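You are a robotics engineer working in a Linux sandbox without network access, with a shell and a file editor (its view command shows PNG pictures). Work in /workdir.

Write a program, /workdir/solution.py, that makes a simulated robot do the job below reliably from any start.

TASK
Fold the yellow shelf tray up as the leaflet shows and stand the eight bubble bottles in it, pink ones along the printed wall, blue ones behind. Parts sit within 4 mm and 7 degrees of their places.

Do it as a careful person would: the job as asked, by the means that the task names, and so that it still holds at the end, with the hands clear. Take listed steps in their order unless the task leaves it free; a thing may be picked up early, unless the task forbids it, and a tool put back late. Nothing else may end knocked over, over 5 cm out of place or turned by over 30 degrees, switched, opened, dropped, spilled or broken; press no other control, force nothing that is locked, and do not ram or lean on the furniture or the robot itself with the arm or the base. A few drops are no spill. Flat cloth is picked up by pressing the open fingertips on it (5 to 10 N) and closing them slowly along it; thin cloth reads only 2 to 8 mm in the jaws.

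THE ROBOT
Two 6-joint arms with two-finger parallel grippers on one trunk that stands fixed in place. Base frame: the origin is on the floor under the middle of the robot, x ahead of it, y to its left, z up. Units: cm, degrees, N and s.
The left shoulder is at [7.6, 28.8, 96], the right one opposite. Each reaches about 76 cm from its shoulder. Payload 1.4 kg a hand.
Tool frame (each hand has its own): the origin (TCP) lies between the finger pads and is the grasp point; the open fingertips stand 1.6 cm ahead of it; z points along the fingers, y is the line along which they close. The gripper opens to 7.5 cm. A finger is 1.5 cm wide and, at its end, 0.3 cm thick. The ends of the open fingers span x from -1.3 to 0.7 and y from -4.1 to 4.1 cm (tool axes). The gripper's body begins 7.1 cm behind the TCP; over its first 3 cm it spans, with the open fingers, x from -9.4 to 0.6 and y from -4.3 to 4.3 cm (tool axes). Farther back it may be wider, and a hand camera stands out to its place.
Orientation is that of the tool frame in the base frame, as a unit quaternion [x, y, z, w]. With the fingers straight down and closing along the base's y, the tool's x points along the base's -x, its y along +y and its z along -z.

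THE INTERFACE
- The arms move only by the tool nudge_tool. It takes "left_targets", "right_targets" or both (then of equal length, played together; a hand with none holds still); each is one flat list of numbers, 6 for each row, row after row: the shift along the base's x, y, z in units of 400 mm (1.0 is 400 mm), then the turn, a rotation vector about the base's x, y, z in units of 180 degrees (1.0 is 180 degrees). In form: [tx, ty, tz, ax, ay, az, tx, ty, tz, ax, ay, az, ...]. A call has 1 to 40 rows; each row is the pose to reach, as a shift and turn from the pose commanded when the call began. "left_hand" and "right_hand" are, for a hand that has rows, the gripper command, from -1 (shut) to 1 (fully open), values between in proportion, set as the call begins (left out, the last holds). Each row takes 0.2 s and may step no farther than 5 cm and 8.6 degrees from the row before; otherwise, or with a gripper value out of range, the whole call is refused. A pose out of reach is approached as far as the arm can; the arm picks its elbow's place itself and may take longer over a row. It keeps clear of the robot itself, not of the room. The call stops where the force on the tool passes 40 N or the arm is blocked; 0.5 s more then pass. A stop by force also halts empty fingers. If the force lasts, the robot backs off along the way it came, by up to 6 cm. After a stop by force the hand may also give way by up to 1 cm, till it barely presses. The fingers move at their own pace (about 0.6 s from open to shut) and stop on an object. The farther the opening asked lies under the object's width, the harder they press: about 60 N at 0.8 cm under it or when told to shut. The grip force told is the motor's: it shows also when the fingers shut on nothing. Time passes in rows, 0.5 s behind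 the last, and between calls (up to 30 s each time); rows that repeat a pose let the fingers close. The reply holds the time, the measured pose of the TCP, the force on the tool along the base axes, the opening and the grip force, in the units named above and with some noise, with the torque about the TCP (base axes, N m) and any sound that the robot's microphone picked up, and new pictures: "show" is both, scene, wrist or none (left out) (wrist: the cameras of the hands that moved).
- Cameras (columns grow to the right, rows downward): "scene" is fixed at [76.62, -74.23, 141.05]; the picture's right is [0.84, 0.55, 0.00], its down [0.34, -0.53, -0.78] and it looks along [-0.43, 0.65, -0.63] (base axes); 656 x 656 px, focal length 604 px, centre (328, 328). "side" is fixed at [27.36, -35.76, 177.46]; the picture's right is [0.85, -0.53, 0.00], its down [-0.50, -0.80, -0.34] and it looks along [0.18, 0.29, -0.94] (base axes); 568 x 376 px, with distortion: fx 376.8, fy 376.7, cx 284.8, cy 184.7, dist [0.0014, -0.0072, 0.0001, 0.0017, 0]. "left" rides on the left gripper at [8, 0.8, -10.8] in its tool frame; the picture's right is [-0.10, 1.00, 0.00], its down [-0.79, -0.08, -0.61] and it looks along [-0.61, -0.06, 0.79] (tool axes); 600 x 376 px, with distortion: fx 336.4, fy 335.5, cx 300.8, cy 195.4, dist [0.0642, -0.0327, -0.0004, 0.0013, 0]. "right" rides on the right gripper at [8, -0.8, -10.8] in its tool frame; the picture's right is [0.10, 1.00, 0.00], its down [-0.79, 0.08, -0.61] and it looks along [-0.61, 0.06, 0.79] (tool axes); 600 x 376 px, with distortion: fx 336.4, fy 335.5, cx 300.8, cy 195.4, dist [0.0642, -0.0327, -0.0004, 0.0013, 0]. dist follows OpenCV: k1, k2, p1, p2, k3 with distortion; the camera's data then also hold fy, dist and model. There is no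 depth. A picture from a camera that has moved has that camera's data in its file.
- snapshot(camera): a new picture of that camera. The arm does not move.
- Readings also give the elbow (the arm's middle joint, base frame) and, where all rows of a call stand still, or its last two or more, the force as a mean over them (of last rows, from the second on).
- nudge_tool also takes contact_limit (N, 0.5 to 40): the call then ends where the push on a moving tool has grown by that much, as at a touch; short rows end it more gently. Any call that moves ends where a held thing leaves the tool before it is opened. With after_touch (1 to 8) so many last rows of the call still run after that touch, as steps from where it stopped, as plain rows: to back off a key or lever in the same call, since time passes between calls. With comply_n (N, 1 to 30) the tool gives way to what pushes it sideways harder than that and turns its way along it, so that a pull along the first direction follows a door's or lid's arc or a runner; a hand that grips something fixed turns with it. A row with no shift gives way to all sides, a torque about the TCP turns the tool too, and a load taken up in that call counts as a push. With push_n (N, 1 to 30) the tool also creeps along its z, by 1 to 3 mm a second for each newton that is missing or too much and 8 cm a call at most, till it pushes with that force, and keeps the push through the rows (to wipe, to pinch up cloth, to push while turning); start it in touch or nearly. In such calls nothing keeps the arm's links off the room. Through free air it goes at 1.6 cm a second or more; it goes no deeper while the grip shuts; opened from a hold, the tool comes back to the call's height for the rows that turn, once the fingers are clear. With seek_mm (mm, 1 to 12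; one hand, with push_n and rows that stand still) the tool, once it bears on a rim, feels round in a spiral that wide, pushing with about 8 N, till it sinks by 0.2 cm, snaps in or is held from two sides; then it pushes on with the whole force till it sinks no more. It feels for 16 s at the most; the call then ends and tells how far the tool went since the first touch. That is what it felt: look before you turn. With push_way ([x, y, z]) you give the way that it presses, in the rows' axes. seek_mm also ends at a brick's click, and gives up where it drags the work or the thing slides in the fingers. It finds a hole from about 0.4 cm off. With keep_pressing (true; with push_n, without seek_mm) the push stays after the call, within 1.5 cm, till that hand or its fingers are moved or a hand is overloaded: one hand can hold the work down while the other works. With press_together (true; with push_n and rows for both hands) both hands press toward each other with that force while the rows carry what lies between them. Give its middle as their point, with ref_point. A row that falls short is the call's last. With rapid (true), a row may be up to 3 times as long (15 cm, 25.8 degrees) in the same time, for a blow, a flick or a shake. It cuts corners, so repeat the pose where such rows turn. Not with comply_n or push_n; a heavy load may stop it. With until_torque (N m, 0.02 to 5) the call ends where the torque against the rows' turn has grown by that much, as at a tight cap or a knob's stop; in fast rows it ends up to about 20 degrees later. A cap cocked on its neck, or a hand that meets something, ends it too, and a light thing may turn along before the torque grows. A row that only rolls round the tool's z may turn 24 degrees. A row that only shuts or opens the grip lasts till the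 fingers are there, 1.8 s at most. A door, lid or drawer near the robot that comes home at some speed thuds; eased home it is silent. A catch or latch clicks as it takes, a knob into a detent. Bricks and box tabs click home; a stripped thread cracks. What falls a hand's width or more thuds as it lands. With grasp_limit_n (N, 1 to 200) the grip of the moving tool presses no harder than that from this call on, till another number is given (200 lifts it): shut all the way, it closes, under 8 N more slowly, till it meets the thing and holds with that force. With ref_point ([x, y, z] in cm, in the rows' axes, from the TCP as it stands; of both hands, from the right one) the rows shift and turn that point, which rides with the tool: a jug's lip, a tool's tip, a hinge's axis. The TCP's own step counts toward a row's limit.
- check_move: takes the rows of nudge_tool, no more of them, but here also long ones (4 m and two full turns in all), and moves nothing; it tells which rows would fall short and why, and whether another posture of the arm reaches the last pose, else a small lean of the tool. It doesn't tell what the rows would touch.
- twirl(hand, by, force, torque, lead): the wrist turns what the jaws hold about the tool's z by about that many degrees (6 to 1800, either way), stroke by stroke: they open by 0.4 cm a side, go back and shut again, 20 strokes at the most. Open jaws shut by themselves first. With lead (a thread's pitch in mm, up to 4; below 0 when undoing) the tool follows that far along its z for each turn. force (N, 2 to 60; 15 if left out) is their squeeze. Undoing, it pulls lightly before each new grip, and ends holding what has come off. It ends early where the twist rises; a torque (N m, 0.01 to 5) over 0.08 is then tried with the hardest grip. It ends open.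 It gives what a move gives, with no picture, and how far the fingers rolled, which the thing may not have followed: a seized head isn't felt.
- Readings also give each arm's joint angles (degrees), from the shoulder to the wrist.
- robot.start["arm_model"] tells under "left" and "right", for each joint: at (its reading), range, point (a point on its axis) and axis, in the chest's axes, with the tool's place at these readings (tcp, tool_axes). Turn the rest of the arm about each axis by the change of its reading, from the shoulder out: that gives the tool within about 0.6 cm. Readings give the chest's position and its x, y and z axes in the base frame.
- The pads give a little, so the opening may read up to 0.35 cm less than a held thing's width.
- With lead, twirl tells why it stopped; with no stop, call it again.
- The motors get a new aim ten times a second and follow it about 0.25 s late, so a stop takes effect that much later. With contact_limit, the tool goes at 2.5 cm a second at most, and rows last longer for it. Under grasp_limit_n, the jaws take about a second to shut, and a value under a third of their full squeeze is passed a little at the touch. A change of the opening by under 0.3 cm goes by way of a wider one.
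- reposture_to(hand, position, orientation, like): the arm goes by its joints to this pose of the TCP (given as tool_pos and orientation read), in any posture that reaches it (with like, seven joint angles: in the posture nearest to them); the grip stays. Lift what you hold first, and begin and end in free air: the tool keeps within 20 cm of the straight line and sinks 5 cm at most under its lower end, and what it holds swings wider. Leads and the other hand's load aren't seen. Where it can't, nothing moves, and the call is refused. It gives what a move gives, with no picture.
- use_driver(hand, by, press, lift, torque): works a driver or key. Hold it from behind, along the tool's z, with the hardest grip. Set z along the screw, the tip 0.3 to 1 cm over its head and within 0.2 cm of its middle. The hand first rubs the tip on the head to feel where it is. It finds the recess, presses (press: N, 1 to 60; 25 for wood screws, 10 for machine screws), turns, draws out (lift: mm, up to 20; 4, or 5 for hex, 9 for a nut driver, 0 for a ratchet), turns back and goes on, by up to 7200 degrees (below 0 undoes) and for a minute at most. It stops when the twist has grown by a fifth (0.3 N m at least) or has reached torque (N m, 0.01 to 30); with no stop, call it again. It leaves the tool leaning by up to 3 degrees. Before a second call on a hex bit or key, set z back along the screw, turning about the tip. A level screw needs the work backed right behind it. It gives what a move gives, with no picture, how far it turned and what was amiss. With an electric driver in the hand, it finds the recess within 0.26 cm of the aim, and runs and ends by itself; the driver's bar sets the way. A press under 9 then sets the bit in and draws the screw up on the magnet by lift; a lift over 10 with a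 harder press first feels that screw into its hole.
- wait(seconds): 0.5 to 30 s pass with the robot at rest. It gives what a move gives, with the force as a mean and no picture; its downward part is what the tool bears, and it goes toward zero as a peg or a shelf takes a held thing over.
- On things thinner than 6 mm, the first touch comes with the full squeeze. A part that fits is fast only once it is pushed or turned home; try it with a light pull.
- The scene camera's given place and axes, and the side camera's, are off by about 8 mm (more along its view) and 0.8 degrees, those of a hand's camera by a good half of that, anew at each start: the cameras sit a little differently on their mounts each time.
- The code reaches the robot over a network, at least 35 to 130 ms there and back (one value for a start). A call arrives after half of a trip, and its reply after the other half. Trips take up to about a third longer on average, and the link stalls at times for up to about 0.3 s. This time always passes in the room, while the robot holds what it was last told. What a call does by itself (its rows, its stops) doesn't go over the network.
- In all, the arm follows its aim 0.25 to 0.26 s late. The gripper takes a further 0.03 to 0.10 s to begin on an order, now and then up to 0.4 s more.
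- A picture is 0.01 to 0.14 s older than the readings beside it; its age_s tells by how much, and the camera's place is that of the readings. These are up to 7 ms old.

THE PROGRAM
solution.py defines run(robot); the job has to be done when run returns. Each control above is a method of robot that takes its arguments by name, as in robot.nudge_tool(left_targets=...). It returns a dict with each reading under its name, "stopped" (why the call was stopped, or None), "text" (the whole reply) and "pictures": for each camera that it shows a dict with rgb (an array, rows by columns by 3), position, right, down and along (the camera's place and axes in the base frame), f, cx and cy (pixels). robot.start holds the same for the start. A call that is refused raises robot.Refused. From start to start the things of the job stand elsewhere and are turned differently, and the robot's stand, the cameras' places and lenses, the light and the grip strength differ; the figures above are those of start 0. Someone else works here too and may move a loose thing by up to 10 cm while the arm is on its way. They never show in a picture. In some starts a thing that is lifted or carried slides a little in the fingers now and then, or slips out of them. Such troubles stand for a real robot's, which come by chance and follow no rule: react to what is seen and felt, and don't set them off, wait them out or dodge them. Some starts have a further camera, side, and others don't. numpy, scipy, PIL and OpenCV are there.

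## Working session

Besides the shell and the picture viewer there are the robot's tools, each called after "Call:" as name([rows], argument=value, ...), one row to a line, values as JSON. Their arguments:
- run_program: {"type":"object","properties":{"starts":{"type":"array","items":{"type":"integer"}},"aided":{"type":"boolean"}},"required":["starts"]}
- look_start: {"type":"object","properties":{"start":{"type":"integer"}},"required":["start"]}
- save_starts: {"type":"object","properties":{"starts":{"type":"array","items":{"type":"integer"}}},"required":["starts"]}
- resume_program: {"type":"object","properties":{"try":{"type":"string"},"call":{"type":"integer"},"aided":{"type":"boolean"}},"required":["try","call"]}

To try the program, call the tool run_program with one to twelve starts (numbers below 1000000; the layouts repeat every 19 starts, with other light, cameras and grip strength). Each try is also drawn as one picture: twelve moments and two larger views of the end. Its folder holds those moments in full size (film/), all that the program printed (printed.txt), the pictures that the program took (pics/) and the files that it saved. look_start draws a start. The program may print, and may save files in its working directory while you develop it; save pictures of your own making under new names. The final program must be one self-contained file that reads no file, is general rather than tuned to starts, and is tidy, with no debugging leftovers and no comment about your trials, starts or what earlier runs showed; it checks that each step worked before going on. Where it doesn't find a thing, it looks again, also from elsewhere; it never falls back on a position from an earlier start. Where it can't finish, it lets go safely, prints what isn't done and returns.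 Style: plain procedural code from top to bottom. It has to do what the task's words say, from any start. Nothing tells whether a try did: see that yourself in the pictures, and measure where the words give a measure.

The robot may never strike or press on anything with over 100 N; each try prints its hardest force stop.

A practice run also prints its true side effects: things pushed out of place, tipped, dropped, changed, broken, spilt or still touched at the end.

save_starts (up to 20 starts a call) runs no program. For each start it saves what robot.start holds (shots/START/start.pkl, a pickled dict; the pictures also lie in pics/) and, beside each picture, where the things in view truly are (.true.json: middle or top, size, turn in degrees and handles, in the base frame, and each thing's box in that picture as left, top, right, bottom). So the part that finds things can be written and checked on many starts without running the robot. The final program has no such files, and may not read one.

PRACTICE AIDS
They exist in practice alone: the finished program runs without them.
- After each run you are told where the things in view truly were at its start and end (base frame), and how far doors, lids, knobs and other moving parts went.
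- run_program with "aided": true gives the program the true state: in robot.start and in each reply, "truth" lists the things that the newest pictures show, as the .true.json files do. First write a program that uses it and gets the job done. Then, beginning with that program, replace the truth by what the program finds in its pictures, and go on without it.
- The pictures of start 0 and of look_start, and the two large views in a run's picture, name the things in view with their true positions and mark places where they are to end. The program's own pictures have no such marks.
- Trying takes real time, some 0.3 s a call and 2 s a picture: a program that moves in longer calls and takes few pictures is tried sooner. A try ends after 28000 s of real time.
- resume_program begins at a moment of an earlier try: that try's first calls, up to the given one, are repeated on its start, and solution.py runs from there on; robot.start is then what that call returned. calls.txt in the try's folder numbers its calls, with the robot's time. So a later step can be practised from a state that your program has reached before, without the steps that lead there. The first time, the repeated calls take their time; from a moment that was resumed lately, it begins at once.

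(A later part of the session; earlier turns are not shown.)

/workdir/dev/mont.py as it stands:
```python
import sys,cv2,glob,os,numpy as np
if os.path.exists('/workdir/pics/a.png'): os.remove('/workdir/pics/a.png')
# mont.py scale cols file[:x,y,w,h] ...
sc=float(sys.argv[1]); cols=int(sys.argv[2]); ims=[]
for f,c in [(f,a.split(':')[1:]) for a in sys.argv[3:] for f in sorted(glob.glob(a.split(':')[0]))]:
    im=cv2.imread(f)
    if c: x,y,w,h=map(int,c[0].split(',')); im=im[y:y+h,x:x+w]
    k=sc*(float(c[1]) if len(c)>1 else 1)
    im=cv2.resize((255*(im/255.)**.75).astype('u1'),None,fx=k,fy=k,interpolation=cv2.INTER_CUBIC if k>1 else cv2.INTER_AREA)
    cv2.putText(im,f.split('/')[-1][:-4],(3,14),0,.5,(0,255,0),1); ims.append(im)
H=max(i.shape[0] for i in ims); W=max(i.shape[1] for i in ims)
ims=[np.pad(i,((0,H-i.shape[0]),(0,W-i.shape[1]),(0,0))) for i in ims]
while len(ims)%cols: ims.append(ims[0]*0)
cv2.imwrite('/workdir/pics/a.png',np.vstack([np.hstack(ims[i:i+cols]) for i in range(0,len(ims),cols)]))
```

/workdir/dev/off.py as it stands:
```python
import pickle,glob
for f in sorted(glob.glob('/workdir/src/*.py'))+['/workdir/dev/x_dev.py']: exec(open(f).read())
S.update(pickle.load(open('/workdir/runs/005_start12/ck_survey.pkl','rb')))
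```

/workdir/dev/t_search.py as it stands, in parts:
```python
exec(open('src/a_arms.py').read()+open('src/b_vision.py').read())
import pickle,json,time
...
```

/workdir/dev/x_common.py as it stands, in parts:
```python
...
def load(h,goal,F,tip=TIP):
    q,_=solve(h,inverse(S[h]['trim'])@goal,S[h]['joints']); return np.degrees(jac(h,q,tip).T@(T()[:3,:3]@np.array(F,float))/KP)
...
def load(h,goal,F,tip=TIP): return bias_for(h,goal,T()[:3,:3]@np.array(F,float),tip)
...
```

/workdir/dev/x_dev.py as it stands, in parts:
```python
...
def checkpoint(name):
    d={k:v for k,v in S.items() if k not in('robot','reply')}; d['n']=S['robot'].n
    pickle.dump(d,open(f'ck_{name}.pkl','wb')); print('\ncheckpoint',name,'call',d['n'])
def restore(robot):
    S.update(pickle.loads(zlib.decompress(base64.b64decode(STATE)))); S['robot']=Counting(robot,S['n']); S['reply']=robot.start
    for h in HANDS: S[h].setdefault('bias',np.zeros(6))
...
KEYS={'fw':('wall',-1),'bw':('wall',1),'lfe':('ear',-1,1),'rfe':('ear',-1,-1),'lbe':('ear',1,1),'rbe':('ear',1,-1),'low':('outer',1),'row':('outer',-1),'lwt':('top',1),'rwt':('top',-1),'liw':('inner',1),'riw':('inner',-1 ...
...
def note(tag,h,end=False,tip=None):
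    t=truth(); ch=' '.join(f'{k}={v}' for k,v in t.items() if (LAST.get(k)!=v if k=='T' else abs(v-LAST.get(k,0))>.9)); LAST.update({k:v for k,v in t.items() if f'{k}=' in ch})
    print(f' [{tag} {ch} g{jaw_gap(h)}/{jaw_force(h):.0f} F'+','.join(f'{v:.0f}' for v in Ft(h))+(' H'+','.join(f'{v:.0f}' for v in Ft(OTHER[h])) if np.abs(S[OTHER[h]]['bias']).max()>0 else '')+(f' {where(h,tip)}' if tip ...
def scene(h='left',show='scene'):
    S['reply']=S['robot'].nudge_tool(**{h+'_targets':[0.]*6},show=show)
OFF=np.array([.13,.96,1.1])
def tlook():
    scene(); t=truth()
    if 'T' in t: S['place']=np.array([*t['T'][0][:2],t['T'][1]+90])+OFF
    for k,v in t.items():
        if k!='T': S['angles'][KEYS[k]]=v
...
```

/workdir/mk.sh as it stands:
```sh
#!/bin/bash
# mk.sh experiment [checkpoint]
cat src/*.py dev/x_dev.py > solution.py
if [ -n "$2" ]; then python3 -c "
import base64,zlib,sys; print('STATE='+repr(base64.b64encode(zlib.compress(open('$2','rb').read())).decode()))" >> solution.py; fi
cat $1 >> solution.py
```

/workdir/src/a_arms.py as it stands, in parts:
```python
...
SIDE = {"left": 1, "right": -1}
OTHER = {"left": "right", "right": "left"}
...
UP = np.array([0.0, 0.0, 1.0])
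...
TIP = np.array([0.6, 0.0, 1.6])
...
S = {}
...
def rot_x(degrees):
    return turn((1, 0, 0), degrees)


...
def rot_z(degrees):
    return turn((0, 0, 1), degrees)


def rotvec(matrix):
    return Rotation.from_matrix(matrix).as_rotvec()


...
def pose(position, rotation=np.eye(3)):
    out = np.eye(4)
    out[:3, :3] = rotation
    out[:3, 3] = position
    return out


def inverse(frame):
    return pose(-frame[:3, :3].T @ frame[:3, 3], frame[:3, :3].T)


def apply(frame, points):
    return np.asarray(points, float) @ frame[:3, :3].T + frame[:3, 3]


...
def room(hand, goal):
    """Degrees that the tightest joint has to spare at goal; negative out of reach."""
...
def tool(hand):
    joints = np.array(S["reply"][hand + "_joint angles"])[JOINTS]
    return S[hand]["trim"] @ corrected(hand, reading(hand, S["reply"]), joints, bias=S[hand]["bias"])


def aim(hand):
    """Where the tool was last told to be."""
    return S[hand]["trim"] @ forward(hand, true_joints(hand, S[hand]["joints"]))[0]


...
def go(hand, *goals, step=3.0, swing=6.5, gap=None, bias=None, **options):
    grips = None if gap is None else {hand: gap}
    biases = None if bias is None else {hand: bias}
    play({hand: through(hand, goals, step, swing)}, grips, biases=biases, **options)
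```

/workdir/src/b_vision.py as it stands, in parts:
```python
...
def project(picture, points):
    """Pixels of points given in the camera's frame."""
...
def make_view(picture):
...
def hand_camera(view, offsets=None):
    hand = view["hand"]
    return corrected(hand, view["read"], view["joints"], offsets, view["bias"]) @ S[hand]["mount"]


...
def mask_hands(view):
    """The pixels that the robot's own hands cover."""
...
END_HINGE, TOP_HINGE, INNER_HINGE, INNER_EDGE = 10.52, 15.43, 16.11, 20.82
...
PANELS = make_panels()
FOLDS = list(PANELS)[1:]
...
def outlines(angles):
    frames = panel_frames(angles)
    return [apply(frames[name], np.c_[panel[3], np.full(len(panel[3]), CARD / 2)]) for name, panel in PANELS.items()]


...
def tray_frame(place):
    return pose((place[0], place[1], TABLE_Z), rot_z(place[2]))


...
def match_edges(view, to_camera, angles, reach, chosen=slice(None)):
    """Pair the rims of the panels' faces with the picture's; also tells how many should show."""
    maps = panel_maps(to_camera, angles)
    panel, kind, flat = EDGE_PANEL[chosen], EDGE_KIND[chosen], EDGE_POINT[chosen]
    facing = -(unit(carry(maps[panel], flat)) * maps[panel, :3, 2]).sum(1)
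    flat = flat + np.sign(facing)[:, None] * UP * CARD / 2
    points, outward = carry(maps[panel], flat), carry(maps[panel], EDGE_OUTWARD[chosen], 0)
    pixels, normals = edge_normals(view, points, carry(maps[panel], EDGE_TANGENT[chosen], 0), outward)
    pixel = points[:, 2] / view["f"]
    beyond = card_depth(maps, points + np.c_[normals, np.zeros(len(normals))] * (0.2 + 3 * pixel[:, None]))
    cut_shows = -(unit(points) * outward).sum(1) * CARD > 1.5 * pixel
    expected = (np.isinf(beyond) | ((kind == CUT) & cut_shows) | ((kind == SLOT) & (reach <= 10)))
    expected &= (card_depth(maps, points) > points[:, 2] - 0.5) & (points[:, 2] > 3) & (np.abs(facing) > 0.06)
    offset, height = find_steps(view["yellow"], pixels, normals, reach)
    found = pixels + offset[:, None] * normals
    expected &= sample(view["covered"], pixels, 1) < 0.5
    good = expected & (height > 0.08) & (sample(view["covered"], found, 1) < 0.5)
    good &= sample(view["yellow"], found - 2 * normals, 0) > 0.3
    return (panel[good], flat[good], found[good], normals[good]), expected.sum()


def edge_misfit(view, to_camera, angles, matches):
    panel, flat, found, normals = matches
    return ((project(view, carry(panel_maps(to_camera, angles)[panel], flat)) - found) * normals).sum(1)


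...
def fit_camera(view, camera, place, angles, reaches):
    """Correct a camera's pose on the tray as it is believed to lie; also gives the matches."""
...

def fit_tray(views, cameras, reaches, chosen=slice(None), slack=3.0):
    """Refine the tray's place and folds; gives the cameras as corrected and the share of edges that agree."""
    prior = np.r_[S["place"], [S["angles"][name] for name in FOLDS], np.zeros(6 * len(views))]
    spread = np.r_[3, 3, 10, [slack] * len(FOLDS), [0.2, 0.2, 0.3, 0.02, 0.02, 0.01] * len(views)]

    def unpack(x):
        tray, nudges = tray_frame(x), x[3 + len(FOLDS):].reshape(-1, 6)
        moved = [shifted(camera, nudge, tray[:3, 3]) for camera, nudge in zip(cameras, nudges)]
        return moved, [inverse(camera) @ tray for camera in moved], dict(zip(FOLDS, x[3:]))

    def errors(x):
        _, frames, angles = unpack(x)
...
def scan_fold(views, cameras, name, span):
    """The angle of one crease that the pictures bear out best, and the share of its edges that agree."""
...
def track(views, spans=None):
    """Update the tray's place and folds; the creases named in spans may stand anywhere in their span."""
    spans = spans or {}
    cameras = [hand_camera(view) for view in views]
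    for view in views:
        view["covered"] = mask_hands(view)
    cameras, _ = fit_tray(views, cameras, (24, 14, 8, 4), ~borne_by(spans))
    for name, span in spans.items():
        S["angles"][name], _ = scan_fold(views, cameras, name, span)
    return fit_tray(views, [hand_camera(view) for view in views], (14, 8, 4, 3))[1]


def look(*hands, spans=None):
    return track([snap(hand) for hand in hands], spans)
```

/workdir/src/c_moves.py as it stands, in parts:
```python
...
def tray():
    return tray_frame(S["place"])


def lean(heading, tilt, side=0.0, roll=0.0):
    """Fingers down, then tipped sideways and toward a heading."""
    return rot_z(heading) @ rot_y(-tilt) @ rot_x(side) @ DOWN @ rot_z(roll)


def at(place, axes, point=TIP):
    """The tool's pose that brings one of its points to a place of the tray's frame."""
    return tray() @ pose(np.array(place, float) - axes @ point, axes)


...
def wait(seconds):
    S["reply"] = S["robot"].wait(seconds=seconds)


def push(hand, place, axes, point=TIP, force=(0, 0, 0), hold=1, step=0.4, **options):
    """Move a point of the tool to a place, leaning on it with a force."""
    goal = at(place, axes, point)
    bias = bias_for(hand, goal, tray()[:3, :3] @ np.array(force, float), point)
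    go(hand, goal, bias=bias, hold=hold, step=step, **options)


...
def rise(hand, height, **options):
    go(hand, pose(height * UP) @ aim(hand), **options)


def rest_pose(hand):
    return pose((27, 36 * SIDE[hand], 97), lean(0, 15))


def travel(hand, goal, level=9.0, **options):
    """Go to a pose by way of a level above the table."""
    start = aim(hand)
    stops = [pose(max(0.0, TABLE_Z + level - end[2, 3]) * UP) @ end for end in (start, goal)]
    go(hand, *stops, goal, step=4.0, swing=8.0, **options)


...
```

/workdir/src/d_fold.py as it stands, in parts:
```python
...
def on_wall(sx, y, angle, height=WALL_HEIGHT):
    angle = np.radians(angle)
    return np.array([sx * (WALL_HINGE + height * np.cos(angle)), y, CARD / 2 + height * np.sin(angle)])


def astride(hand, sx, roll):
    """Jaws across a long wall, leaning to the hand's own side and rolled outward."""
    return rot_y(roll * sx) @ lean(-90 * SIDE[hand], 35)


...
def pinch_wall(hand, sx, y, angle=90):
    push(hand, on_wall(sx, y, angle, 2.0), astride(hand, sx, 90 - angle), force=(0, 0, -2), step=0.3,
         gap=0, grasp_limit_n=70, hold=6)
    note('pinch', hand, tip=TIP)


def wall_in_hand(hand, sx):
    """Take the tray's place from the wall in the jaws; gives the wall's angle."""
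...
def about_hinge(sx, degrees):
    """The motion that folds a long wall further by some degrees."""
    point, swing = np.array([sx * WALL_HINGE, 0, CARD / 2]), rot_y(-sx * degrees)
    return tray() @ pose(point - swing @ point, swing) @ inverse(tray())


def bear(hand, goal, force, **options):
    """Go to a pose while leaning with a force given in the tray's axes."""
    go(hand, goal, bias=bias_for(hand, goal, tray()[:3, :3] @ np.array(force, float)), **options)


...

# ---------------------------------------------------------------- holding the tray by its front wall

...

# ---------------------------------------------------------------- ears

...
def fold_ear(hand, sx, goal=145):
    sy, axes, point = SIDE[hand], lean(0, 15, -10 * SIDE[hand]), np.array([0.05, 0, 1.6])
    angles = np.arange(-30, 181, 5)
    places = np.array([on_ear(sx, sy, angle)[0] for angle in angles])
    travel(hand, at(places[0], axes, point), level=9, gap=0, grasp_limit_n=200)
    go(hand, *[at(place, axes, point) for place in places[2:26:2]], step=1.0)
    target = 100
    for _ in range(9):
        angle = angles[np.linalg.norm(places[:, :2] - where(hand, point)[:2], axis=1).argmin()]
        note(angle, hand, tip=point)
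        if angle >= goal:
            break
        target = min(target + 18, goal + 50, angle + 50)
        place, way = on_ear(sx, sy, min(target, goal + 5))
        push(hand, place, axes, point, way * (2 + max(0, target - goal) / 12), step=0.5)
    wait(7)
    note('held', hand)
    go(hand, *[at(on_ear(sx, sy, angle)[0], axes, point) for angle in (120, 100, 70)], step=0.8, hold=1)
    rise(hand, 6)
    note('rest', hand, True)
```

```bash
cd /workdir && grep -a look runs/066_start12/printed.txt | cut -c1-200; cat > dev/tv.py <<'E'
# tv.py [-d] files... : replay saved looks
exec(open('/workdir/dev/off.py').read())
import sys,time
def draw(v,cam):
    im=(255*(v['rgb'][...,::-1]/255.)**.7).astype('u1').copy(); im[v['covered']>0]//=2
    fr=inverse(cam)@tray_frame(S['place']); m,n=match_edges(v,fr,S['angles'],3)
    for sh in outlines(S['angles']):
        P=apply(fr,sh)
        if P[:,2].min()>2: cv2.polylines(im,[np.round(project(v,P)*16).astype(np.int32)],True,(255,80,0),1,cv2.LINE_AA,4)
    for p in m[2]: cv2.circle(im,tuple(np.round(p).astype(int)),1,(0,0,255),-1)
    return im
ims=[]
for f in sys.argv[1:]:
    V,st,spans,t=pickle.load(open(f,'rb')); S.update(st); S.pop('robot',None)
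    V=[{**v,**make_view(v)} for v in V]; p0=S['place'].copy(); t0=time.time()
    sup=track(V,spans)
    print(f[5:],f'{sup:.2f}',p0,S['place'],S['place']-[*t['T'][0][:2],t['T'][1]+90] if 'T' in t else '',' '.join(f"{NAME[k]}={v:.0f}/{t.get(NAME[k],'')}" for k,v in S['angles'].items() if k in (spans or {}) or abs(v-t.get(NAME[k],v))>4),f'{time.time()-t0:.1f}s')
    ims+=[draw(v,c) for v,c in zip(V,S.get('cams') or fit_tray(V,[hand_camera(v) for v in V],(8,4,3))[0])]
ims=ims[:6]
if len(ims)%2: ims.append(ims[0]*0)
cv2.imwrite('pics/a.png',cv2.resize(np.vstack([np.hstack(ims[i:i+2]) for i in range(0,len(ims),2)]),None,fx=.85,fy=.85,interpolation=cv2.INTER_AREA))
E
ls runs/066_start12/v_*; python3 dev/tv.py $(ls runs/066_start12/v_* | sed -n '2,3p;5,6p')
```

```text
 look161 0.97 [ 37.61   6.2  -12.12] [-0.19  0.8   1.88] 
 look169 0.65 [42.94 -0.08 -1.23] [0.64 0.72 0.77] bw=90/81.4 lbe=4/-1.2 fw=83/90.8 low=-5/0.1
 look193 0.53 [42.71  0.31  0.  ] [0.81 0.61 1.  ] bw=94/81.6 lbe=5/-1.1 rbe=47/ fw=81/92.4 rfe=83/86.8 low=-9/0.2
 look199 0.67 [42.43  0.64  0.09] [0.53 0.94 2.09] 
 look205 0.51 [43.74  0.96  0.23] [1.14 1.26 2.23] bw=93/81.4 fw=79/89.2
 look225 0.76 [43.26  0.1  -1.5 ] [0.46 1.1  2.5 ] bw=81/74.4 lbe=65/ fw=78/90.0 lfe=83/88.2
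runs/066_start12/v_161.pkl
runs/066_start12/v_169.pkl
runs/066_start12/v_193.pkl
runs/066_start12/v_199.pkl
runs/066_start12/v_205.pkl
runs/066_start12/v_225.pkl
066_start12/v_169.pkl 0.65 [43.  0.  0.] [42.94 -0.08 -1.23] [0.64 0.72 0.77] bw=90/81.4 lbe=4/-1.2 fw=83/90.8 low=-5/0.1 0.3s
066_start12/v_193.pkl 0.53 [42.94 -0.08 -1.23] [42.71  0.31  0.  ] [0.81 0.61 1.  ] bw=94/81.6 lbe=5/-1.1 rbe=47/43.4 fw=81/92.4 rfe=83/86.8 low=-9/0.2 0.5s
066_start12/v_205.pkl 0.51 [42.49  0.62 -0.11] [43.74  0.96  0.23] [1.14 1.26 2.23] bw=93/81.4 fw=79/89.2 0.3s
066_start12/v_225.pkl 0.76 [43.74  0.96  0.23] [43.26  0.1  -1.5 ] [0.46 1.1  2.5 ] bw=81/74.4 lbe=65/69.1 fw=78/90.0 lfe=83/88.2 0.5s
```

View /workdir/pics/a.png

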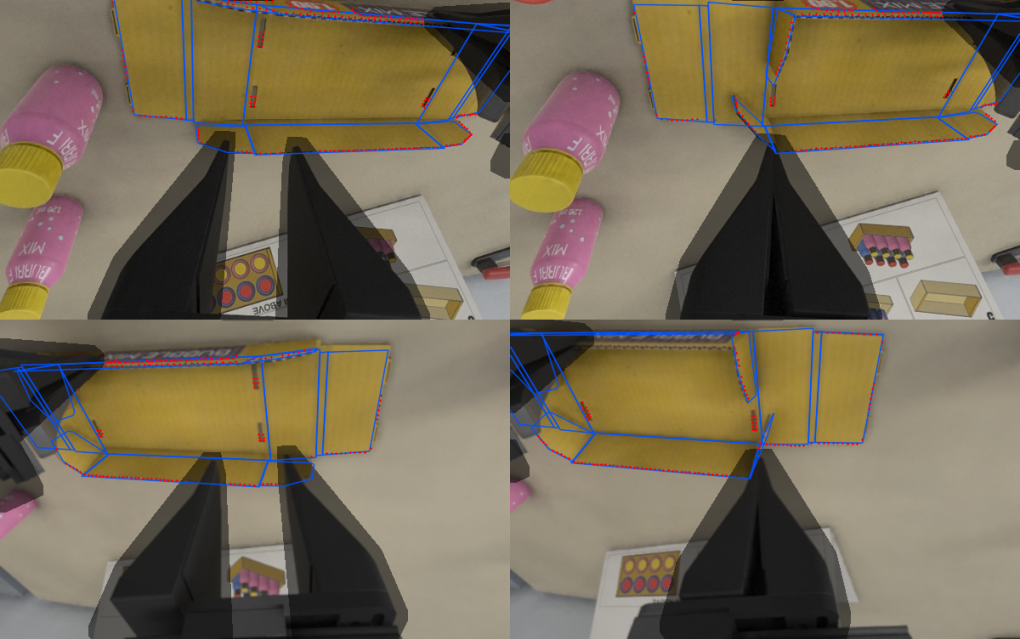

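```bash
cd /workdir && cat > dev/t4.py <<'E'
src=open('dev/tv.py').read(); exec(src[:src.index('ims=[]')])
ims=[]
for f in sys.argv[1:]:
    V,st,spans,t=pickle.load(open(f,'rb')); S.update(st); S.pop('robot',None)
    V=[{**v,**make_view(v)} for v in V]; v=V[0]; v['covered']=mask_hands(v)
    S['place']=np.array([*t['T'][0][:2],t['T'][1]+90])+OFF; S['angles'].update({KEYS[k]:x for k,x in t.items() if k!='T'})
    ims.append(draw(v,hand_camera(v)))
    cam,m=fit_camera(v,hand_camera(v),S['place'],S['angles'],(25,15,8,4,3)); d=inverse(hand_camera(v))@cam
    print(f,v['joints'],'cam shift',d[:3,3],np.degrees(rotvec(d[:3,:3])),len(m[0]),np.abs(edge_misfit(v,inverse(cam)@tray(),S['angles'],m)).mean()); ims.append(draw(v,cam))
cv2.imwrite('pics/a.png',cv2.resize(np.vstack([np.hstack([x[:220] for x in ims[i:i+2]]) for i in range(0,len(ims),2)]),None,fx=.85,fy=.85,interpolation=cv2.INTER_AREA))
E
python3 dev/t4.py runs/066_start12/v_{161,169,205}.pkl
```

```text
runs/066_start12/v_161.pkl [ 32.7  18.3 103.3  50.3  83.5  47. ] cam shift [ 0.27  0.17 -0.1 ] [-0.25 -0.22  0.66] 147 0.34231461626526805
runs/066_start12/v_169.pkl [18.  30.2 85.6 60.2 80.2 20.4] cam shift [-0.19  3.67 -0.38] [7.19 0.4  1.75] 160 0.872915730256057
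runs/066_start12/v_205.pkl [19.3 28.1 88.8 55.7 76.8 20. ] cam shift [ 2.6   2.25 -0.53] [ 4.39 -5.7  -0.55] 134 1.0129261848664413
```

View /workdir/pics/a.png

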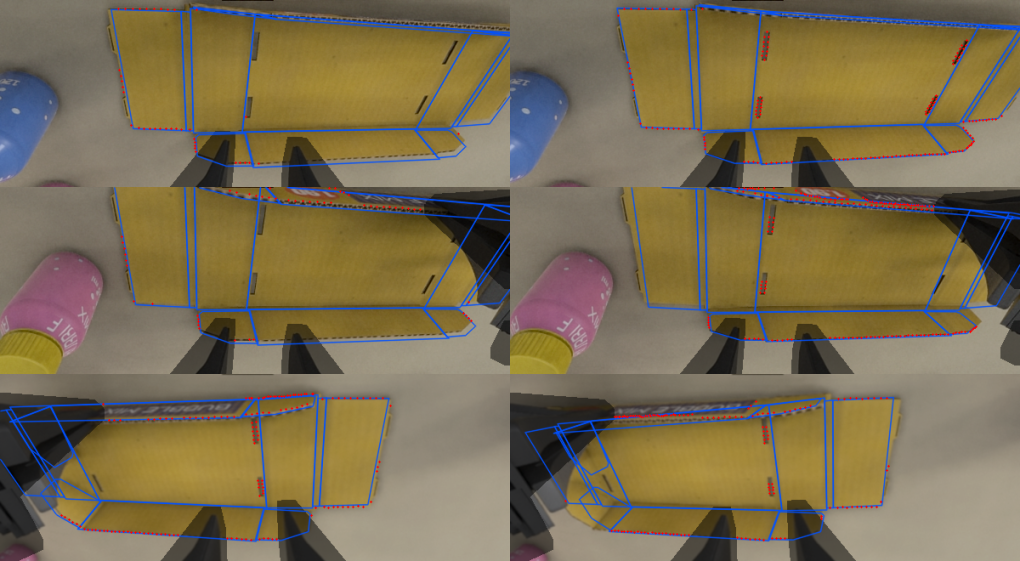

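```bash
cd /workdir && python3 - <<'E'
s=open('src/b_vision.py').read()
s=s.replace('''& (points[:, 2] > 3) & (np.abs(facing) > 0.06)
''','''& (points[:, 2] > 3) & (np.abs(facing) > 0.1)
    expected &= (facing > 0) | (panel != list(PANELS).index(("wall", -1)))
''')
open('src/b_vision.py','w').write(s)
E
python3 dev/tv.py $(ls runs/066_start12/v_* | sed -n '2,3p;5,6p') runs/066_start12/v_{161,199}.pkl
```

```text
066_start12/v_169.pkl 0.82 [43.  0.  0.] [42.35  0.01 -0.78] [0.05 0.81 1.22]  0.3s
066_start12/v_193.pkl 0.55 [42.94 -0.08 -1.23] [42.58  0.4  -0.42] [0.68 0.7  0.58] bw=92/81.6 lbe=6/-1.1 rbe=43/43.4 fw=83/92.4 rfe=81/86.8 low=-8/0.2 0.5s
066_start12/v_205.pkl 0.73 [42.49  0.62 -0.11] [42.87  0.81 -0.19] [0.27 1.11 1.81]  0.3s
066_start12/v_225.pkl 0.74 [43.74  0.96  0.23] [43.26  0.11 -1.48] [0.46 1.11 2.52] bw=81/74.4 lbe=62/69.1 fw=78/90.0 lfe=83/88.2 0.5s
066_start12/v_161.pkl 0.97 [ 37.93   6.36 -12.9 ] [ 37.61   6.2  -12.12] [-0.19  0.8   1.88]  0.3s
066_start12/v_199.pkl 0.75 [42.71  0.31  0.  ] [42.22  0.71  0.12] [0.32 1.01 2.12] fw=85/92.6 0.7s
```

View /workdir/pics/a.png

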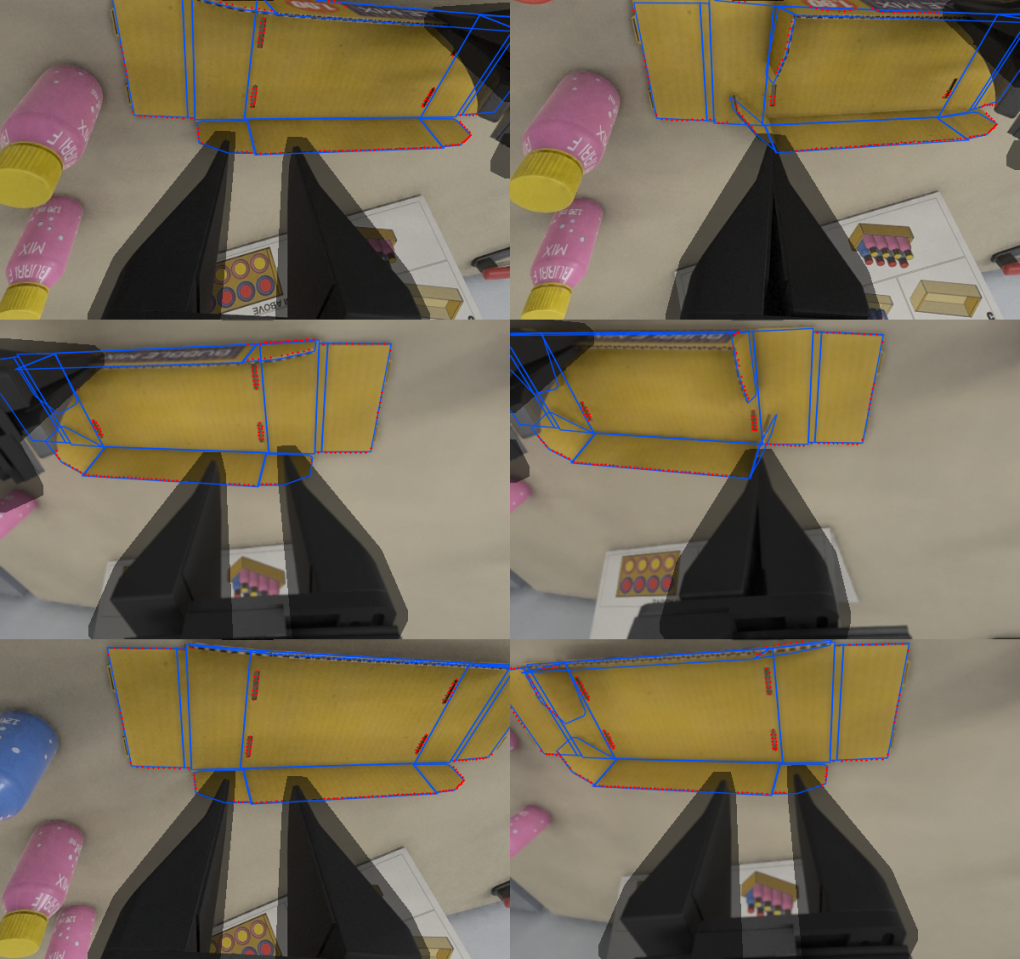

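```bash
cd /workdir && grep -a -A1 look169 runs/066_start12/printed.txt | tail -1 | cut -c1-900; ls runs/066_start12/film; sed -n '170,184p' runs/066_start12/calls.txt | cut -c1-100; python3 dev/mont.py 3 2 'runs/066_start12/film/0[34]*:130,100,170,140'
```

```text
 [50 T=([42.1, -0.6, 74.2], -92.0, 0) rbe=22.0 fw=91.6 rwt=1.2 g0.0/44 F5,-9,3 H-1,4,10 [  4.25 -12.82   1.68]] [55 T=([41.9, -0.4, 74.2], -92.0, 0) fw=92.6 g0.0/44 F6,-11,1 H-1,5,12 [  4.06 -12.58   1.68]] [55  g0.0/44 F6,-11,0 H-1,6,14 [  4.03 -12.54   1.67]] [55  g0.0/44 F6,-11,0 H-2,5,13 [  4.05 -12.53   1.69]] [55 T=([41.9, -0.3, 74.2], -92.0, 0) rbe=23.1 g0.0/44 F5,-11,1 H-2,6,13 [  4.05 -12.53   1.68]] [55  g0.0/44 F4,-11,2 H-1,5,12 [  4.04 -12.52   1.68]] [55  g0.0/44 F5,-10,1 H-1,6,13 [  4.03 -12.51   1.68]] [55 T=([41.8, -0.3, 74.2], -91.0, 0) g0.0/45 F4,-11,1 H-2,5,13 [  4.03 -12.5    1.68]] [55 rbe=24.2 g0.0/44 F4,-10,0 H-2,6,13 [  4.01 -12.48   1.69]] [held T=([41.8, -0.2, 74.2], -91.0, 1) rbe=82.2 g0.0/44 F0,-2,-0 H-2,3,13] [rest T=([41.8, -0.3, 74.2], -91.0, 0) rbe=43.4 g0.0/44 F0,1,-0 H-1,3,12]
00_294s.png
01_296s.png
02_296s.png
03_311s.png
04_328s.png
05_346s.png
06_346s.png
07_364s.png
08_385s.png
09_406s.png
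10_406s.png
11_426s.png
170 317.5 s nudge_tool
171 320.4 s nudge_tool
172 321.4 s nudge_tool
173 322.4 s nudge_tool
174 323.3 s nudge_tool
175 324.3 s nudge_tool
176 325.2 s nudge_tool
177 326.2 s nudge_tool
178 327.1 s nudge_tool
179 328.1 s nudge_tool
180 329.1 s nudge_tool
181 336.6 s wait
182 338.6 s nudge_tool
183 339.6 s nudge_tool
184 341.3 s nudge_tool
```

View /workdir/pics/a.png

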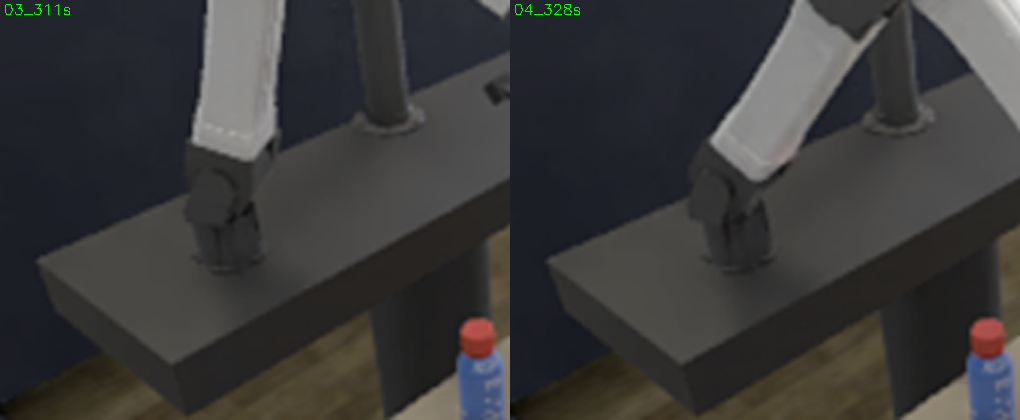

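```bash
cd /workdir && python3 -c "
import cv2; print(cv2.imread('runs/066_start12/film/04_328s.png').shape)"; python3 dev/mont.py 2.2 2 'runs/066_start12/film/0[47]*:270,250,220,200'
```

```text
(400, 640, 3)
```

View /workdir/pics/a.png

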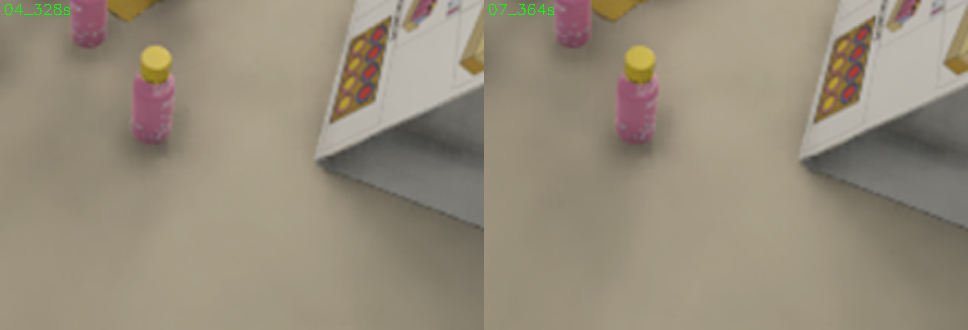

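```bash
cd /workdir && python3 - <<'E'
s=open('src/b_vision.py').read()
s=s.replace('''def fit_tray(views, cameras, reaches, chosen=slice(None), slack=3.0):''','''def fit_tray(views, cameras, reaches, chosen=slice(None)):''')
s=s.replace('''    spread = np.r_[3, 3, 10, [slack] * len(FOLDS), [0.2''','''    slack = [2.0 if S["angles"][name] else 0.0 for name in FOLDS]
    spread = np.r_[3, 3, 10, slack, [0.2''')
s=s.replace('''        S["angles"][name], _ = scan_fold(views, cameras, name, span)''','''        S["angles"][name] = scan_fold(views, cameras, name, span)[0] + 0.01''')
open('src/b_vision.py','w').write(s)

s=open('src/d_fold.py').read()
a=s.index('# ---------------------------------------------------------------- holding the tray'); b=s.index('# ---------------------------------------------------------------- ears')
s=s[:a]+'''# ---------------------------------------------------------------- holding the tray by a long wall

def take_wall(hand, sx, y=None):
    y = 4.0 * SIDE[hand] if y is None else y
    angle = S["angles"]["wall", sx]
    axes = astride(hand, sx, 90 - angle)
    travel(hand, at(on_wall(sx, y, angle, 6.5), axes), gap=4.5, grasp_limit_n=200)
    push(hand, on_wall(sx, y, angle, 2.0), axes, step=1.0)
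    pinch_wall(hand, sx, y, angle)
    S["angles"]["wall", sx] = wall_in_hand(hand, sx)
    S["holder"] = (hand, sx)
    note_grasp()


def note_grasp():
    """Remember how the holding hand sits on its wall, as if that stood upright."""
    hand, sx = S["holder"]
    S["grasp"] = inverse(tray()) @ about_hinge(sx, 90 - S["angles"]["wall", sx]) @ tool(hand)


def holding_pose():
    sx = S["holder"][1]
    return about_hinge(sx, S["angles"]["wall", sx] - 90) @ tray() @ S["grasp"]


def set_tray(angle, force=8):
    """Press the tray on the table at its place, with the wall in the hand at an angle."""
    hand, sx = S["holder"]
    S["angles"]["wall", sx] = angle
    bear(hand, holding_pose(), (0, 0, -force), step=1.2, swing=3, hold=1)


def feel_tray():
    """Let the tray's place follow the hand that holds it."""
    now, meant = tool(S["holder"][0]), holding_pose()
    yaw = np.degrees(rotvec(now[:3, :3] @ meant[:3, :3].T)[2])
    middle = apply(now, TIP) + rot_z(yaw) @ (tray()[:3, 3] - apply(meant, TIP))
    S["place"] = np.array([*middle[:2], S["place"][2] + yaw])


def drop_wall():
    feel_tray()
    set_tray(82, force=1)
    hand, _ = S.pop("holder")
    go(hand, aim(hand), gap=3.5, hold=2)
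    rise(hand, 7)


def stand_by(hand):
    travel(hand, at((-3, 13 * SIDE[hand], 14), lean(0, 2, -12 * SIDE[hand])), hold=1)


def inspect(hand, spans=None):
    """Look at the tray from above the hand's own end."""
    stand_by(hand)
    if "holder" in S:
        feel_tray()
    share = look(hand, spans=spans)
    if "holder" in S:
        note_grasp()
    return share


'''+s[b:]
s=s.replace('''    for _ in range(9):
        angle = angles[np''','''    for _ in range(9):
        feel_tray()
        angle = angles[np''')
s=s.replace("lean(0, 15, -10 * SIDE[hand]), np.array([0.05","lean(0, 15 + 5 * sx, -15 * SIDE[hand]), np.array([0.05")
open('src/d_fold.py','w').write(s)
E
cat > dev/e30.py <<'E'
@guard
def run(robot):
    restore(robot); tlook(); S['angles']={k:(v if v>5 else 0) for k,v in S['angles'].items()}
    inspect('right'); take_wall('left',-1)
    S['place']=np.array([43,0,0.]); set_tray(82,force=3); drop_wall()
    for h in ('left','right'):
        for sx in (1,-1):
            if 'holder' in S: drop_wall()
            inspect(h); take_wall(OTHER[h],sx); set_tray(82); inspect(h)
            fold_ear(h,sx); inspect(h,{('ear',sx,SIDE[h]):(-5,150)})
        checkpoint('ears'+h)
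E
./mk.sh dev/e30.py runs/063_start12/ck_walls.pkl
```

```text
(no output)
```

Call:
resume_program(try="063_start12", call=158, aided=true)

```text
start 12: the program ran to its end; ended at 468 s after 91 calls; force stops 0; side effects: shelf tray front is still touched; picture: runs/067_start12/film.png
truly, at the start (base frame, cm): yellow shelf tray middle [41.3, 5.9, 74.1], turned -96.0 degrees; small bubble bottle middle [30.9, 36.8, 79.9], turned -14.0 degrees; small bubble bottle middle [32.9, -22.4, 79.9], turned -9.0 degrees; small bubble bottle middle [32.3, 43.9, 79.9], turned 5.0 degrees; small bubble bottle middle [36.4, -37.4, 79.9], turned 78.0 degrees; small bubble bottle middle [43.8, -26.0, 79.9], turned 88.0 degrees; small bubble bottle middle [38.5, 32.4, 79.9], turned 24.0 degrees; small bubble bottle middle [57.7, -31.5, 79.9], turned -5.0 degrees; small bubble bottle middle [56.7, 45.2, 79.9], turned 160.0 degrees; yellow shelf tray left front ear middle [35.0, 19.3, 74.1], turned to -0.0 degrees (shut 90.0, open 0.0); yellow shelf tray right front ear middle [32.2, -5.7, 74.1], turned to 0.0 degrees (shut 90.0, open 0.0); yellow shelf tray right inner wall middle [39.2, -12.5, 74.1], turned to -0.0 degrees (shut 90.0, open 0.0); yellow shelf tray right wall top middle [39.5, -9.8, 74.1], turned to -0.0 degrees (shut 90.0, open 0.0); yellow shelf tray left outer wall middle [42.8, 18.9, 74.1], turned to 0.0 degrees (shut 90.0, open 0.0); yellow shelf tray left wall top middle [43.1, 21.6, 74.1], turned to -0.0 degrees (shut 90.0, open 0.0); yellow shelf tray right outer wall middle [39.8, -7.0, 74.1], turned to 0.0 degrees (shut 90.0, open 0.0)
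truly, at the end (base frame, cm): yellow shelf tray middle [43.3, -0.9, 74.2], turned -94.0 degrees; small bubble bottle middle [30.9, 36.8, 79.9], turned -14.0 degrees; small bubble bottle middle [32.9, -22.4, 79.9], turned -9.0 degrees; small bubble bottle middle [32.3, 43.9, 79.9], turned 5.0 degrees; small bubble bottle middle [36.4, -37.4, 79.9], turned 78.0 degrees; small bubble bottle middle [43.8, -26.0, 79.9], turned 88.0 degrees; small bubble bottle middle [38.5, 32.4, 79.9], turned 24.0 degrees; small bubble bottle middle [57.7, -31.5, 79.9], turned -5.0 degrees; small bubble bottle middle [56.7, 45.2, 79.9], turned 160.0 degrees; yellow shelf tray front wall middle [37.5, -0.6, 76.6], turned to 81.8 degrees (shut 90.0, open 0.0); yellow shelf tray left front ear middle [40.5, 9.4, 76.8], turned to 91.0 degrees (shut 90.0, open 0.0); yellow shelf tray left back ear middle [47.4, 8.7, 76.8], turned to 96.8 degrees (shut 90.0, open 0.0); yellow shelf tray left outer wall middle [44.1, 12.0, 74.2], turned to 0.1 degrees (shut 90.0, open 0.0); yellow shelf tray back wall middle [49.1, -1.3, 76.6], turned to 80.2 degrees (shut 90.0, open 0.0); yellow shelf tray left wall top middle [44.3, 14.8, 74.2], turned to -0.0 degrees (shut 90.0, open 0.0); yellow shelf tray right front ear middle [39.2, -11.0, 76.8], turned to 86.9 degrees (shut 90.0, open 0.0)
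truly, parts that move: yellow shelf tray left front ear turns from 90 (shut) to 0 (open) degrees: -0 at the start, -1.2 to 154.2 on the way, 91 at the end; yellow shelf tray right front ear turns from 90 (shut) to 0 (open) degrees: 0 at the start, -1.2 to 147.3 on the way, 86.9 at the end; yellow shelf tray right inner wall turns from 90 (shut) to 0 (open) degrees: -0 at the start, -0.1 to -0 on the way, -0.1 at the end; yellow shelf tray right wall top turns from 90 (shut) to 0 (open) degrees: -0 at the start, -0.1 to -0 on the way, -0.1 at the end; yellow shelf tray left outer wall turns from 90 (shut) to 0 (open) degrees: 0 at the start, 0 to 0.2 on the way, 0.1 at the end; yellow shelf tray left wall top turns from 90 (shut) to 0 (open) degrees: -0 at the start, -0 to -0 on the way, -0 at the end; yellow shelf tray right outer wall turns from 90 (shut) to 0 (open) degrees: 0 at the start, 0 to 0.4 on the way, 0.3 at the end; yellow shelf tray right back ear turns from 90 (shut) to 0 (open) degrees: -1.2 at the start, -1.2 to 166.4 on the way, 98.5 at the end
74.2], -93.0, 0) bw=79.9 rbe=-1.2 g0.18/58 F4,0,6 [ 5.81 -4.09  2.3 ]]
 look176 0.66 [42.62  0.33 -1.43] [0.32 1.13 1.57] 
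 [90 lbe=77.0 bw=81.8 g0.0/44 F2,0,-0 H1,-1,9 [ 3.18 10.87  2.12]] [120 lbe=109.1 g0.0/44 F2,1,0 H1,0,9 [2.89 9.57 2.21]] [140 lbe=137.4 g0.0/44 F0,2,1 H1,-0,10 [3.14 8.59 2.34]] [160 lbe=162.2 g0.0/44 F-3,2,2 H1,1,10 [3.69 7.76 2.33]] [held lbe=163.4 g0.0/43 F-3,2,0 H1,0,9] [rest lbe=96.9 g0.0/44 F0,0,-1 H2,-0,9]

 look186 0.64 [42.57  0.2  -1.37] [0.27 1.   1.63] lbe=97/

 look191 0.70 [42.45  0.06 -1.45] [0.15 0.86 1.55] 
 [pinch T=([42.3, -0.8, 74.1], -93.0, 0) fw=82.1 g0.18/58 F-2,-1,4 [-5.82 -4.    2.2 ]]
 look197 0.76 [42.49  0.08 -1.42] [0.19 0.88 1.58] 
 [90 T=([42.4, -0.9, 74.2], -94.0, 0) lfe=82.9 g0.0/44 F-2,2,1 H-1,-0,9 [-3.12 10.8   2.17]] [115 lfe=107.3 g0.0/44 F-2,2,0 H-1,-1,10 [-2.71  9.68  2.21]] [140 lfe=130.8 g0.0/44 F-1,1,1 H-1,-1,9 [-2.94  8.62  2.18]] [160 lfe=152.9 g0.0/44 F1,1,0 H-0,-1,9 [-3.59  7.79  2.08]] [held T=([42.4, -0.9, 74.2], -93.0, 0) lfe=154.2 g0.0/44 F1,-0,0 H-1,0,9] [rest lfe=91.1 g0.0/44 F-0,-0,-1 H-1,-1,8]

 look207 0.85 [42.66  0.28 -1.48] [0.26 1.18 1.52] lfe=90/91.1

checkpoint earsleft call 207

 look212 0.68 [42.97  0.07 -1.83] [0.07 0.77 2.17] 
 [pinch T=([42.9, -0.8, 74.2], -93.0, 0) bw=80.1 fw=80.3 g0.18/58 F-4,2,3 [5.86 4.2  2.33]]
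 look218 0.61 [42.97 -0.   -1.36] [0.07 0.8  1.64] 
 [90 rbe=78.1 bw=81.8 g0.0/45 F1,-1,-0 H2,0,7 [  3.16 -10.85   2.14]] [120 rbe=108.1 g0.0/45 F0,-1,-1 H2,-0,8 [ 2.7  -9.64  2.16]] [140 rbe=136.1 g0.0/44 F-3,-2,2 H1,0,8 [ 3.03 -8.48  2.36]] [160 rbe=164.1 g0.0/44 F-4,-3,0 H2,-1,8 [ 3.84 -7.67  2.39]] [held rbe=166.4 g0.0/45 F-1,-0,1 H1,0,8] [rest T=([42.9, -0.8, 74.1], -93.0, 0) rbe=98.6 g0.0/44 F0,-0,-1 H1,1,8]

 look228 0.71 [43.16  0.23 -2.14] [0.26 1.03 0.86] rbe=99/

 look233 0.74 [43.39  0.15 -2.11] [0.29 1.05 0.89] 
 [pinch T=([43.3, -0.9, 74.1], -93.0, 0) bw=80.2 g0.22/58 F-1,1,4 [-5.79  3.87  2.26]]
 look239 0.79 [43.35 -0.07 -1.9 ] [0.05 0.83 2.1 ] 
 [90 T=([43.3, -0.9, 74.2], -93.0, 0) rfe=81.3 fw=81.7 g0.0/44 F-3,-1,-0 H-1,-0,7 [ -2.98 -10.89   2.19]] [120 rfe=107.5 g0.0/45 F-1,-2,1 H-1,-0,7 [-2.67 -9.57  2.22]] [140 rfe=128.8 g0.0/45 F-2,-2,0 H-1,1,8 [-2.86 -8.51  2.14]] [155 rfe=146.2 g0.0/45 F-1,-2,-0 H-1,-1,7 [-3.36 -7.83  2.09]] [held T=([43.3, -0.9, 74.2], -94.0, 0) rfe=147.3 g0.0/44 F-0,-2,1 H-0,-0,7] [rest rfe=86.9 g0.0/45 F-1,0,-0 H1,0,8]

 look249 0.83 [43.25 -0.08 -1.75] [-0.05  0.82  2.25] rfe=87/86.9

checkpoint earsright call 249
```

```bash
cd /workdir && cat > src/e_ends.py <<'E'


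# ---------------------------------------------------------------- end walls

def tipped(sy, degrees, lift):
    """The holding hand's pose with the tray tipped about its end sy."""
    point, swing = np.array([0, sy * END_HINGE, 0]), rot_x(-sy * degrees)
    return tray() @ pose(point - swing @ point + lift * UP, swing) @ inverse(tray()) @ holding_pose()


def crease_end(sy, angles=(20, 35, 50, 60)):
    """Tip the tray so that the table bends the end flap up."""
    hand = S["holder"][0]
    go(hand, tipped(sy, 0, 1.0))
    for angle in angles:
        go(hand, tipped(sy, angle, 0.8), step=1.5, swing=5, hold=1)
        note(angle, hand)
    wait(7)
    note('held', hand)
    go(hand, *[tipped(sy, angle, 1.0) for angle in (45, 30, 15, 0)], step=1.5, swing=5, hold=1)
    set_tray(S["angles"]["wall", -1])
    note('rest', hand, True)
E
cat > dev/e32.py <<'E'
@guard
def run(robot):
    restore(robot)
    travel('right',rest_pose('right')); print([round(room('left',tipped(-1,a,1))) for a in (0,30,45,60,75,90)])
    crease_end(-1); S['angles'].update({('top',-1):5,('inner',-1):5}); inspect('right',{('outer',-1):(0,70)}); scene(); note('e','left'); checkpoint('crease')
E
./mk.sh dev/e32.py runs/067_start12/ck_earsright.pkl
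```

```text
(no output)
```

Call:
resume_program(try="067_start12", call=249, aided=true)

```text
start 12: the program ran to its end; ended at 475 s after 4 calls; force stops 0; side effects: shelf tray front is still touched; picture: runs/068_start12/film.png
truly, at the start (base frame, cm): yellow shelf tray middle [41.3, 5.9, 74.1], turned -96.0 degrees; small bubble bottle middle [30.9, 36.8, 79.9], turned -14.0 degrees; small bubble bottle middle [32.9, -22.4, 79.9], turned -9.0 degrees; small bubble bottle middle [32.3, 43.9, 79.9], turned 5.0 degrees; small bubble bottle middle [36.4, -37.4, 79.9], turned 78.0 degrees; small bubble bottle middle [43.8, -26.0, 79.9], turned 88.0 degrees; small bubble bottle middle [38.5, 32.4, 79.9], turned 24.0 degrees; small bubble bottle middle [57.7, -31.5, 79.9], turned -5.0 degrees; small bubble bottle middle [56.7, 45.2, 79.9], turned 160.0 degrees; yellow shelf tray left front ear middle [35.0, 19.3, 74.1], turned to -0.0 degrees (shut 90.0, open 0.0); yellow shelf tray right front ear middle [32.2, -5.7, 74.1], turned to 0.0 degrees (shut 90.0, open 0.0); yellow shelf tray right inner wall middle [39.2, -12.5, 74.1], turned to -0.0 degrees (shut 90.0, open 0.0); yellow shelf tray right wall top middle [39.5, -9.8, 74.1], turned to -0.0 degrees (shut 90.0, open 0.0); yellow shelf tray left outer wall middle [42.8, 18.9, 74.1], turned to 0.0 degrees (shut 90.0, open 0.0); yellow shelf tray left wall top middle [43.1, 21.6, 74.1], turned to -0.0 degrees (shut 90.0, open 0.0); yellow shelf tray right outer wall middle [39.8, -7.0, 74.1], turned to 0.0 degrees (shut 90.0, open 0.0)
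truly, at the end (base frame, cm): yellow shelf tray middle [43.4, -4.0, 81.2], turned -94.0 degrees; small bubble bottle middle [30.9, 36.8, 79.9], turned -14.0 degrees; small bubble bottle middle [32.9, -22.4, 79.9], turned -9.0 degrees; small bubble bottle middle [32.3, 43.9, 79.9], turned 5.0 degrees; small bubble bottle middle [36.4, -37.4, 79.9], turned 78.0 degrees; small bubble bottle middle [43.8, -26.1, 79.9], turned 87.0 degrees; small bubble bottle middle [38.5, 32.4, 79.9], turned 24.0 degrees; small bubble bottle middle [57.7, -31.5, 79.9], turned -5.0 degrees; small bubble bottle middle [56.7, 45.2, 79.9], turned 160.0 degrees; yellow shelf tray front wall middle [37.5, -5.0, 83.2], turned to 81.5 degrees (shut 90.0, open 0.0); yellow shelf tray left front ear middle [40.4, 3.3, 88.9], turned to 91.0 degrees (shut 90.0, open 0.0); yellow shelf tray left back ear middle [47.4, 2.6, 88.8], turned to 96.8 degrees (shut 90.0, open 0.0); yellow shelf tray left outer wall middle [44.1, 6.9, 88.2], turned to 0.1 degrees (shut 90.0, open 0.0); yellow shelf tray back wall middle [49.2, -5.7, 83.2], turned to 80.2 degrees (shut 90.0, open 0.0); yellow shelf tray left wall top middle [44.3, 9.2, 89.7], turned to -0.0 degrees (shut 90.0, open 0.0); yellow shelf tray right front ear middle [39.3, -13.9, 77.8], turned to 86.5 degrees (shut 90.0, open 0.0)
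truly, parts that move: yellow shelf tray left front ear turns from 90 (shut) to 0 (open) degrees: -0 at the start, -1.2 to 154.2 on the way, 91 at the end; yellow shelf tray right front ear turns from 90 (shut) to 0 (open) degrees: 0 at the start, -1.2 to 147.3 on the way, 86.5 at the end; yellow shelf tray right inner wall turns from 90 (shut) to 0 (open) degrees: -0 at the start, -0.1 to -0 on the way, -0.1 at the end; yellow shelf tray right wall top turns from 90 (shut) to 0 (open) degrees: -0 at the start, -0.1 to -0 on the way, -0.1 at the end; yellow shelf tray left outer wall turns from 90 (shut) to 0 (open) degrees: 0 at the start, 0 to 0.2 on the way, 0.1 at the end; yellow shelf tray left wall top turns from 90 (shut) to 0 (open) degrees: -0 at the start, -0 to -0 on the way, -0 at the end; yellow shelf tray right outer wall turns from 90 (shut) to 0 (open) degrees: 0 at the start, 0 to 0.4 on the way, 0.3 at the end; yellow shelf tray right back ear turns from 90 (shut) to 0 (open) degrees: -1.2 at the start, -1.2 to 166.4 on the way, 98.5 at the end
[53, 38, 7, -10, -14, -19]
 [20 T=([43.5, -2.5, 78.9], -94.0, 18) fw=80.4 lfe=91.0 lbe=96.8 bw=80.2 rfe=86.7 g0.22/58 F-1,1,0] [35 T=([43.4, -4.0, 81.2], -94.0, 33) fw=81.5 g0.22/58 F-2,2,1]TROUBLE the left arm cannot reach [37.4 -3.8 88.9]
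```

```bash
cd /workdir && python3 - <<'E'
s=open('src/e_ends.py').read()
s=s.replace('''    point, swing = np.array([0, sy * END_HINGE, 0]), rot_x(-sy * degrees)
    return tray() @ pose(point - swing @ point + lift * UP, swing) @ inverse(tray()) @ holding_pose()
''','''    held, swing = inverse(tray()) @ holding_pose(), rot_x(-sy * degrees)
    point = apply(held, TIP)
    height = lift + (swing @ (point - [0, sy * END_HINGE, 0]))[2]
    return at((point[0], point[1] - sy * degrees / 25, height), swing @ held[:3, :3])
''')
s=s.replace("        note(angle, hand)\n","        scene(hand); note(angle, hand)\n")
open('src/e_ends.py','w').write(s)
E
./mk.sh dev/e32.py runs/067_start12/ck_earsright.pkl
```

```text
(no output)
```

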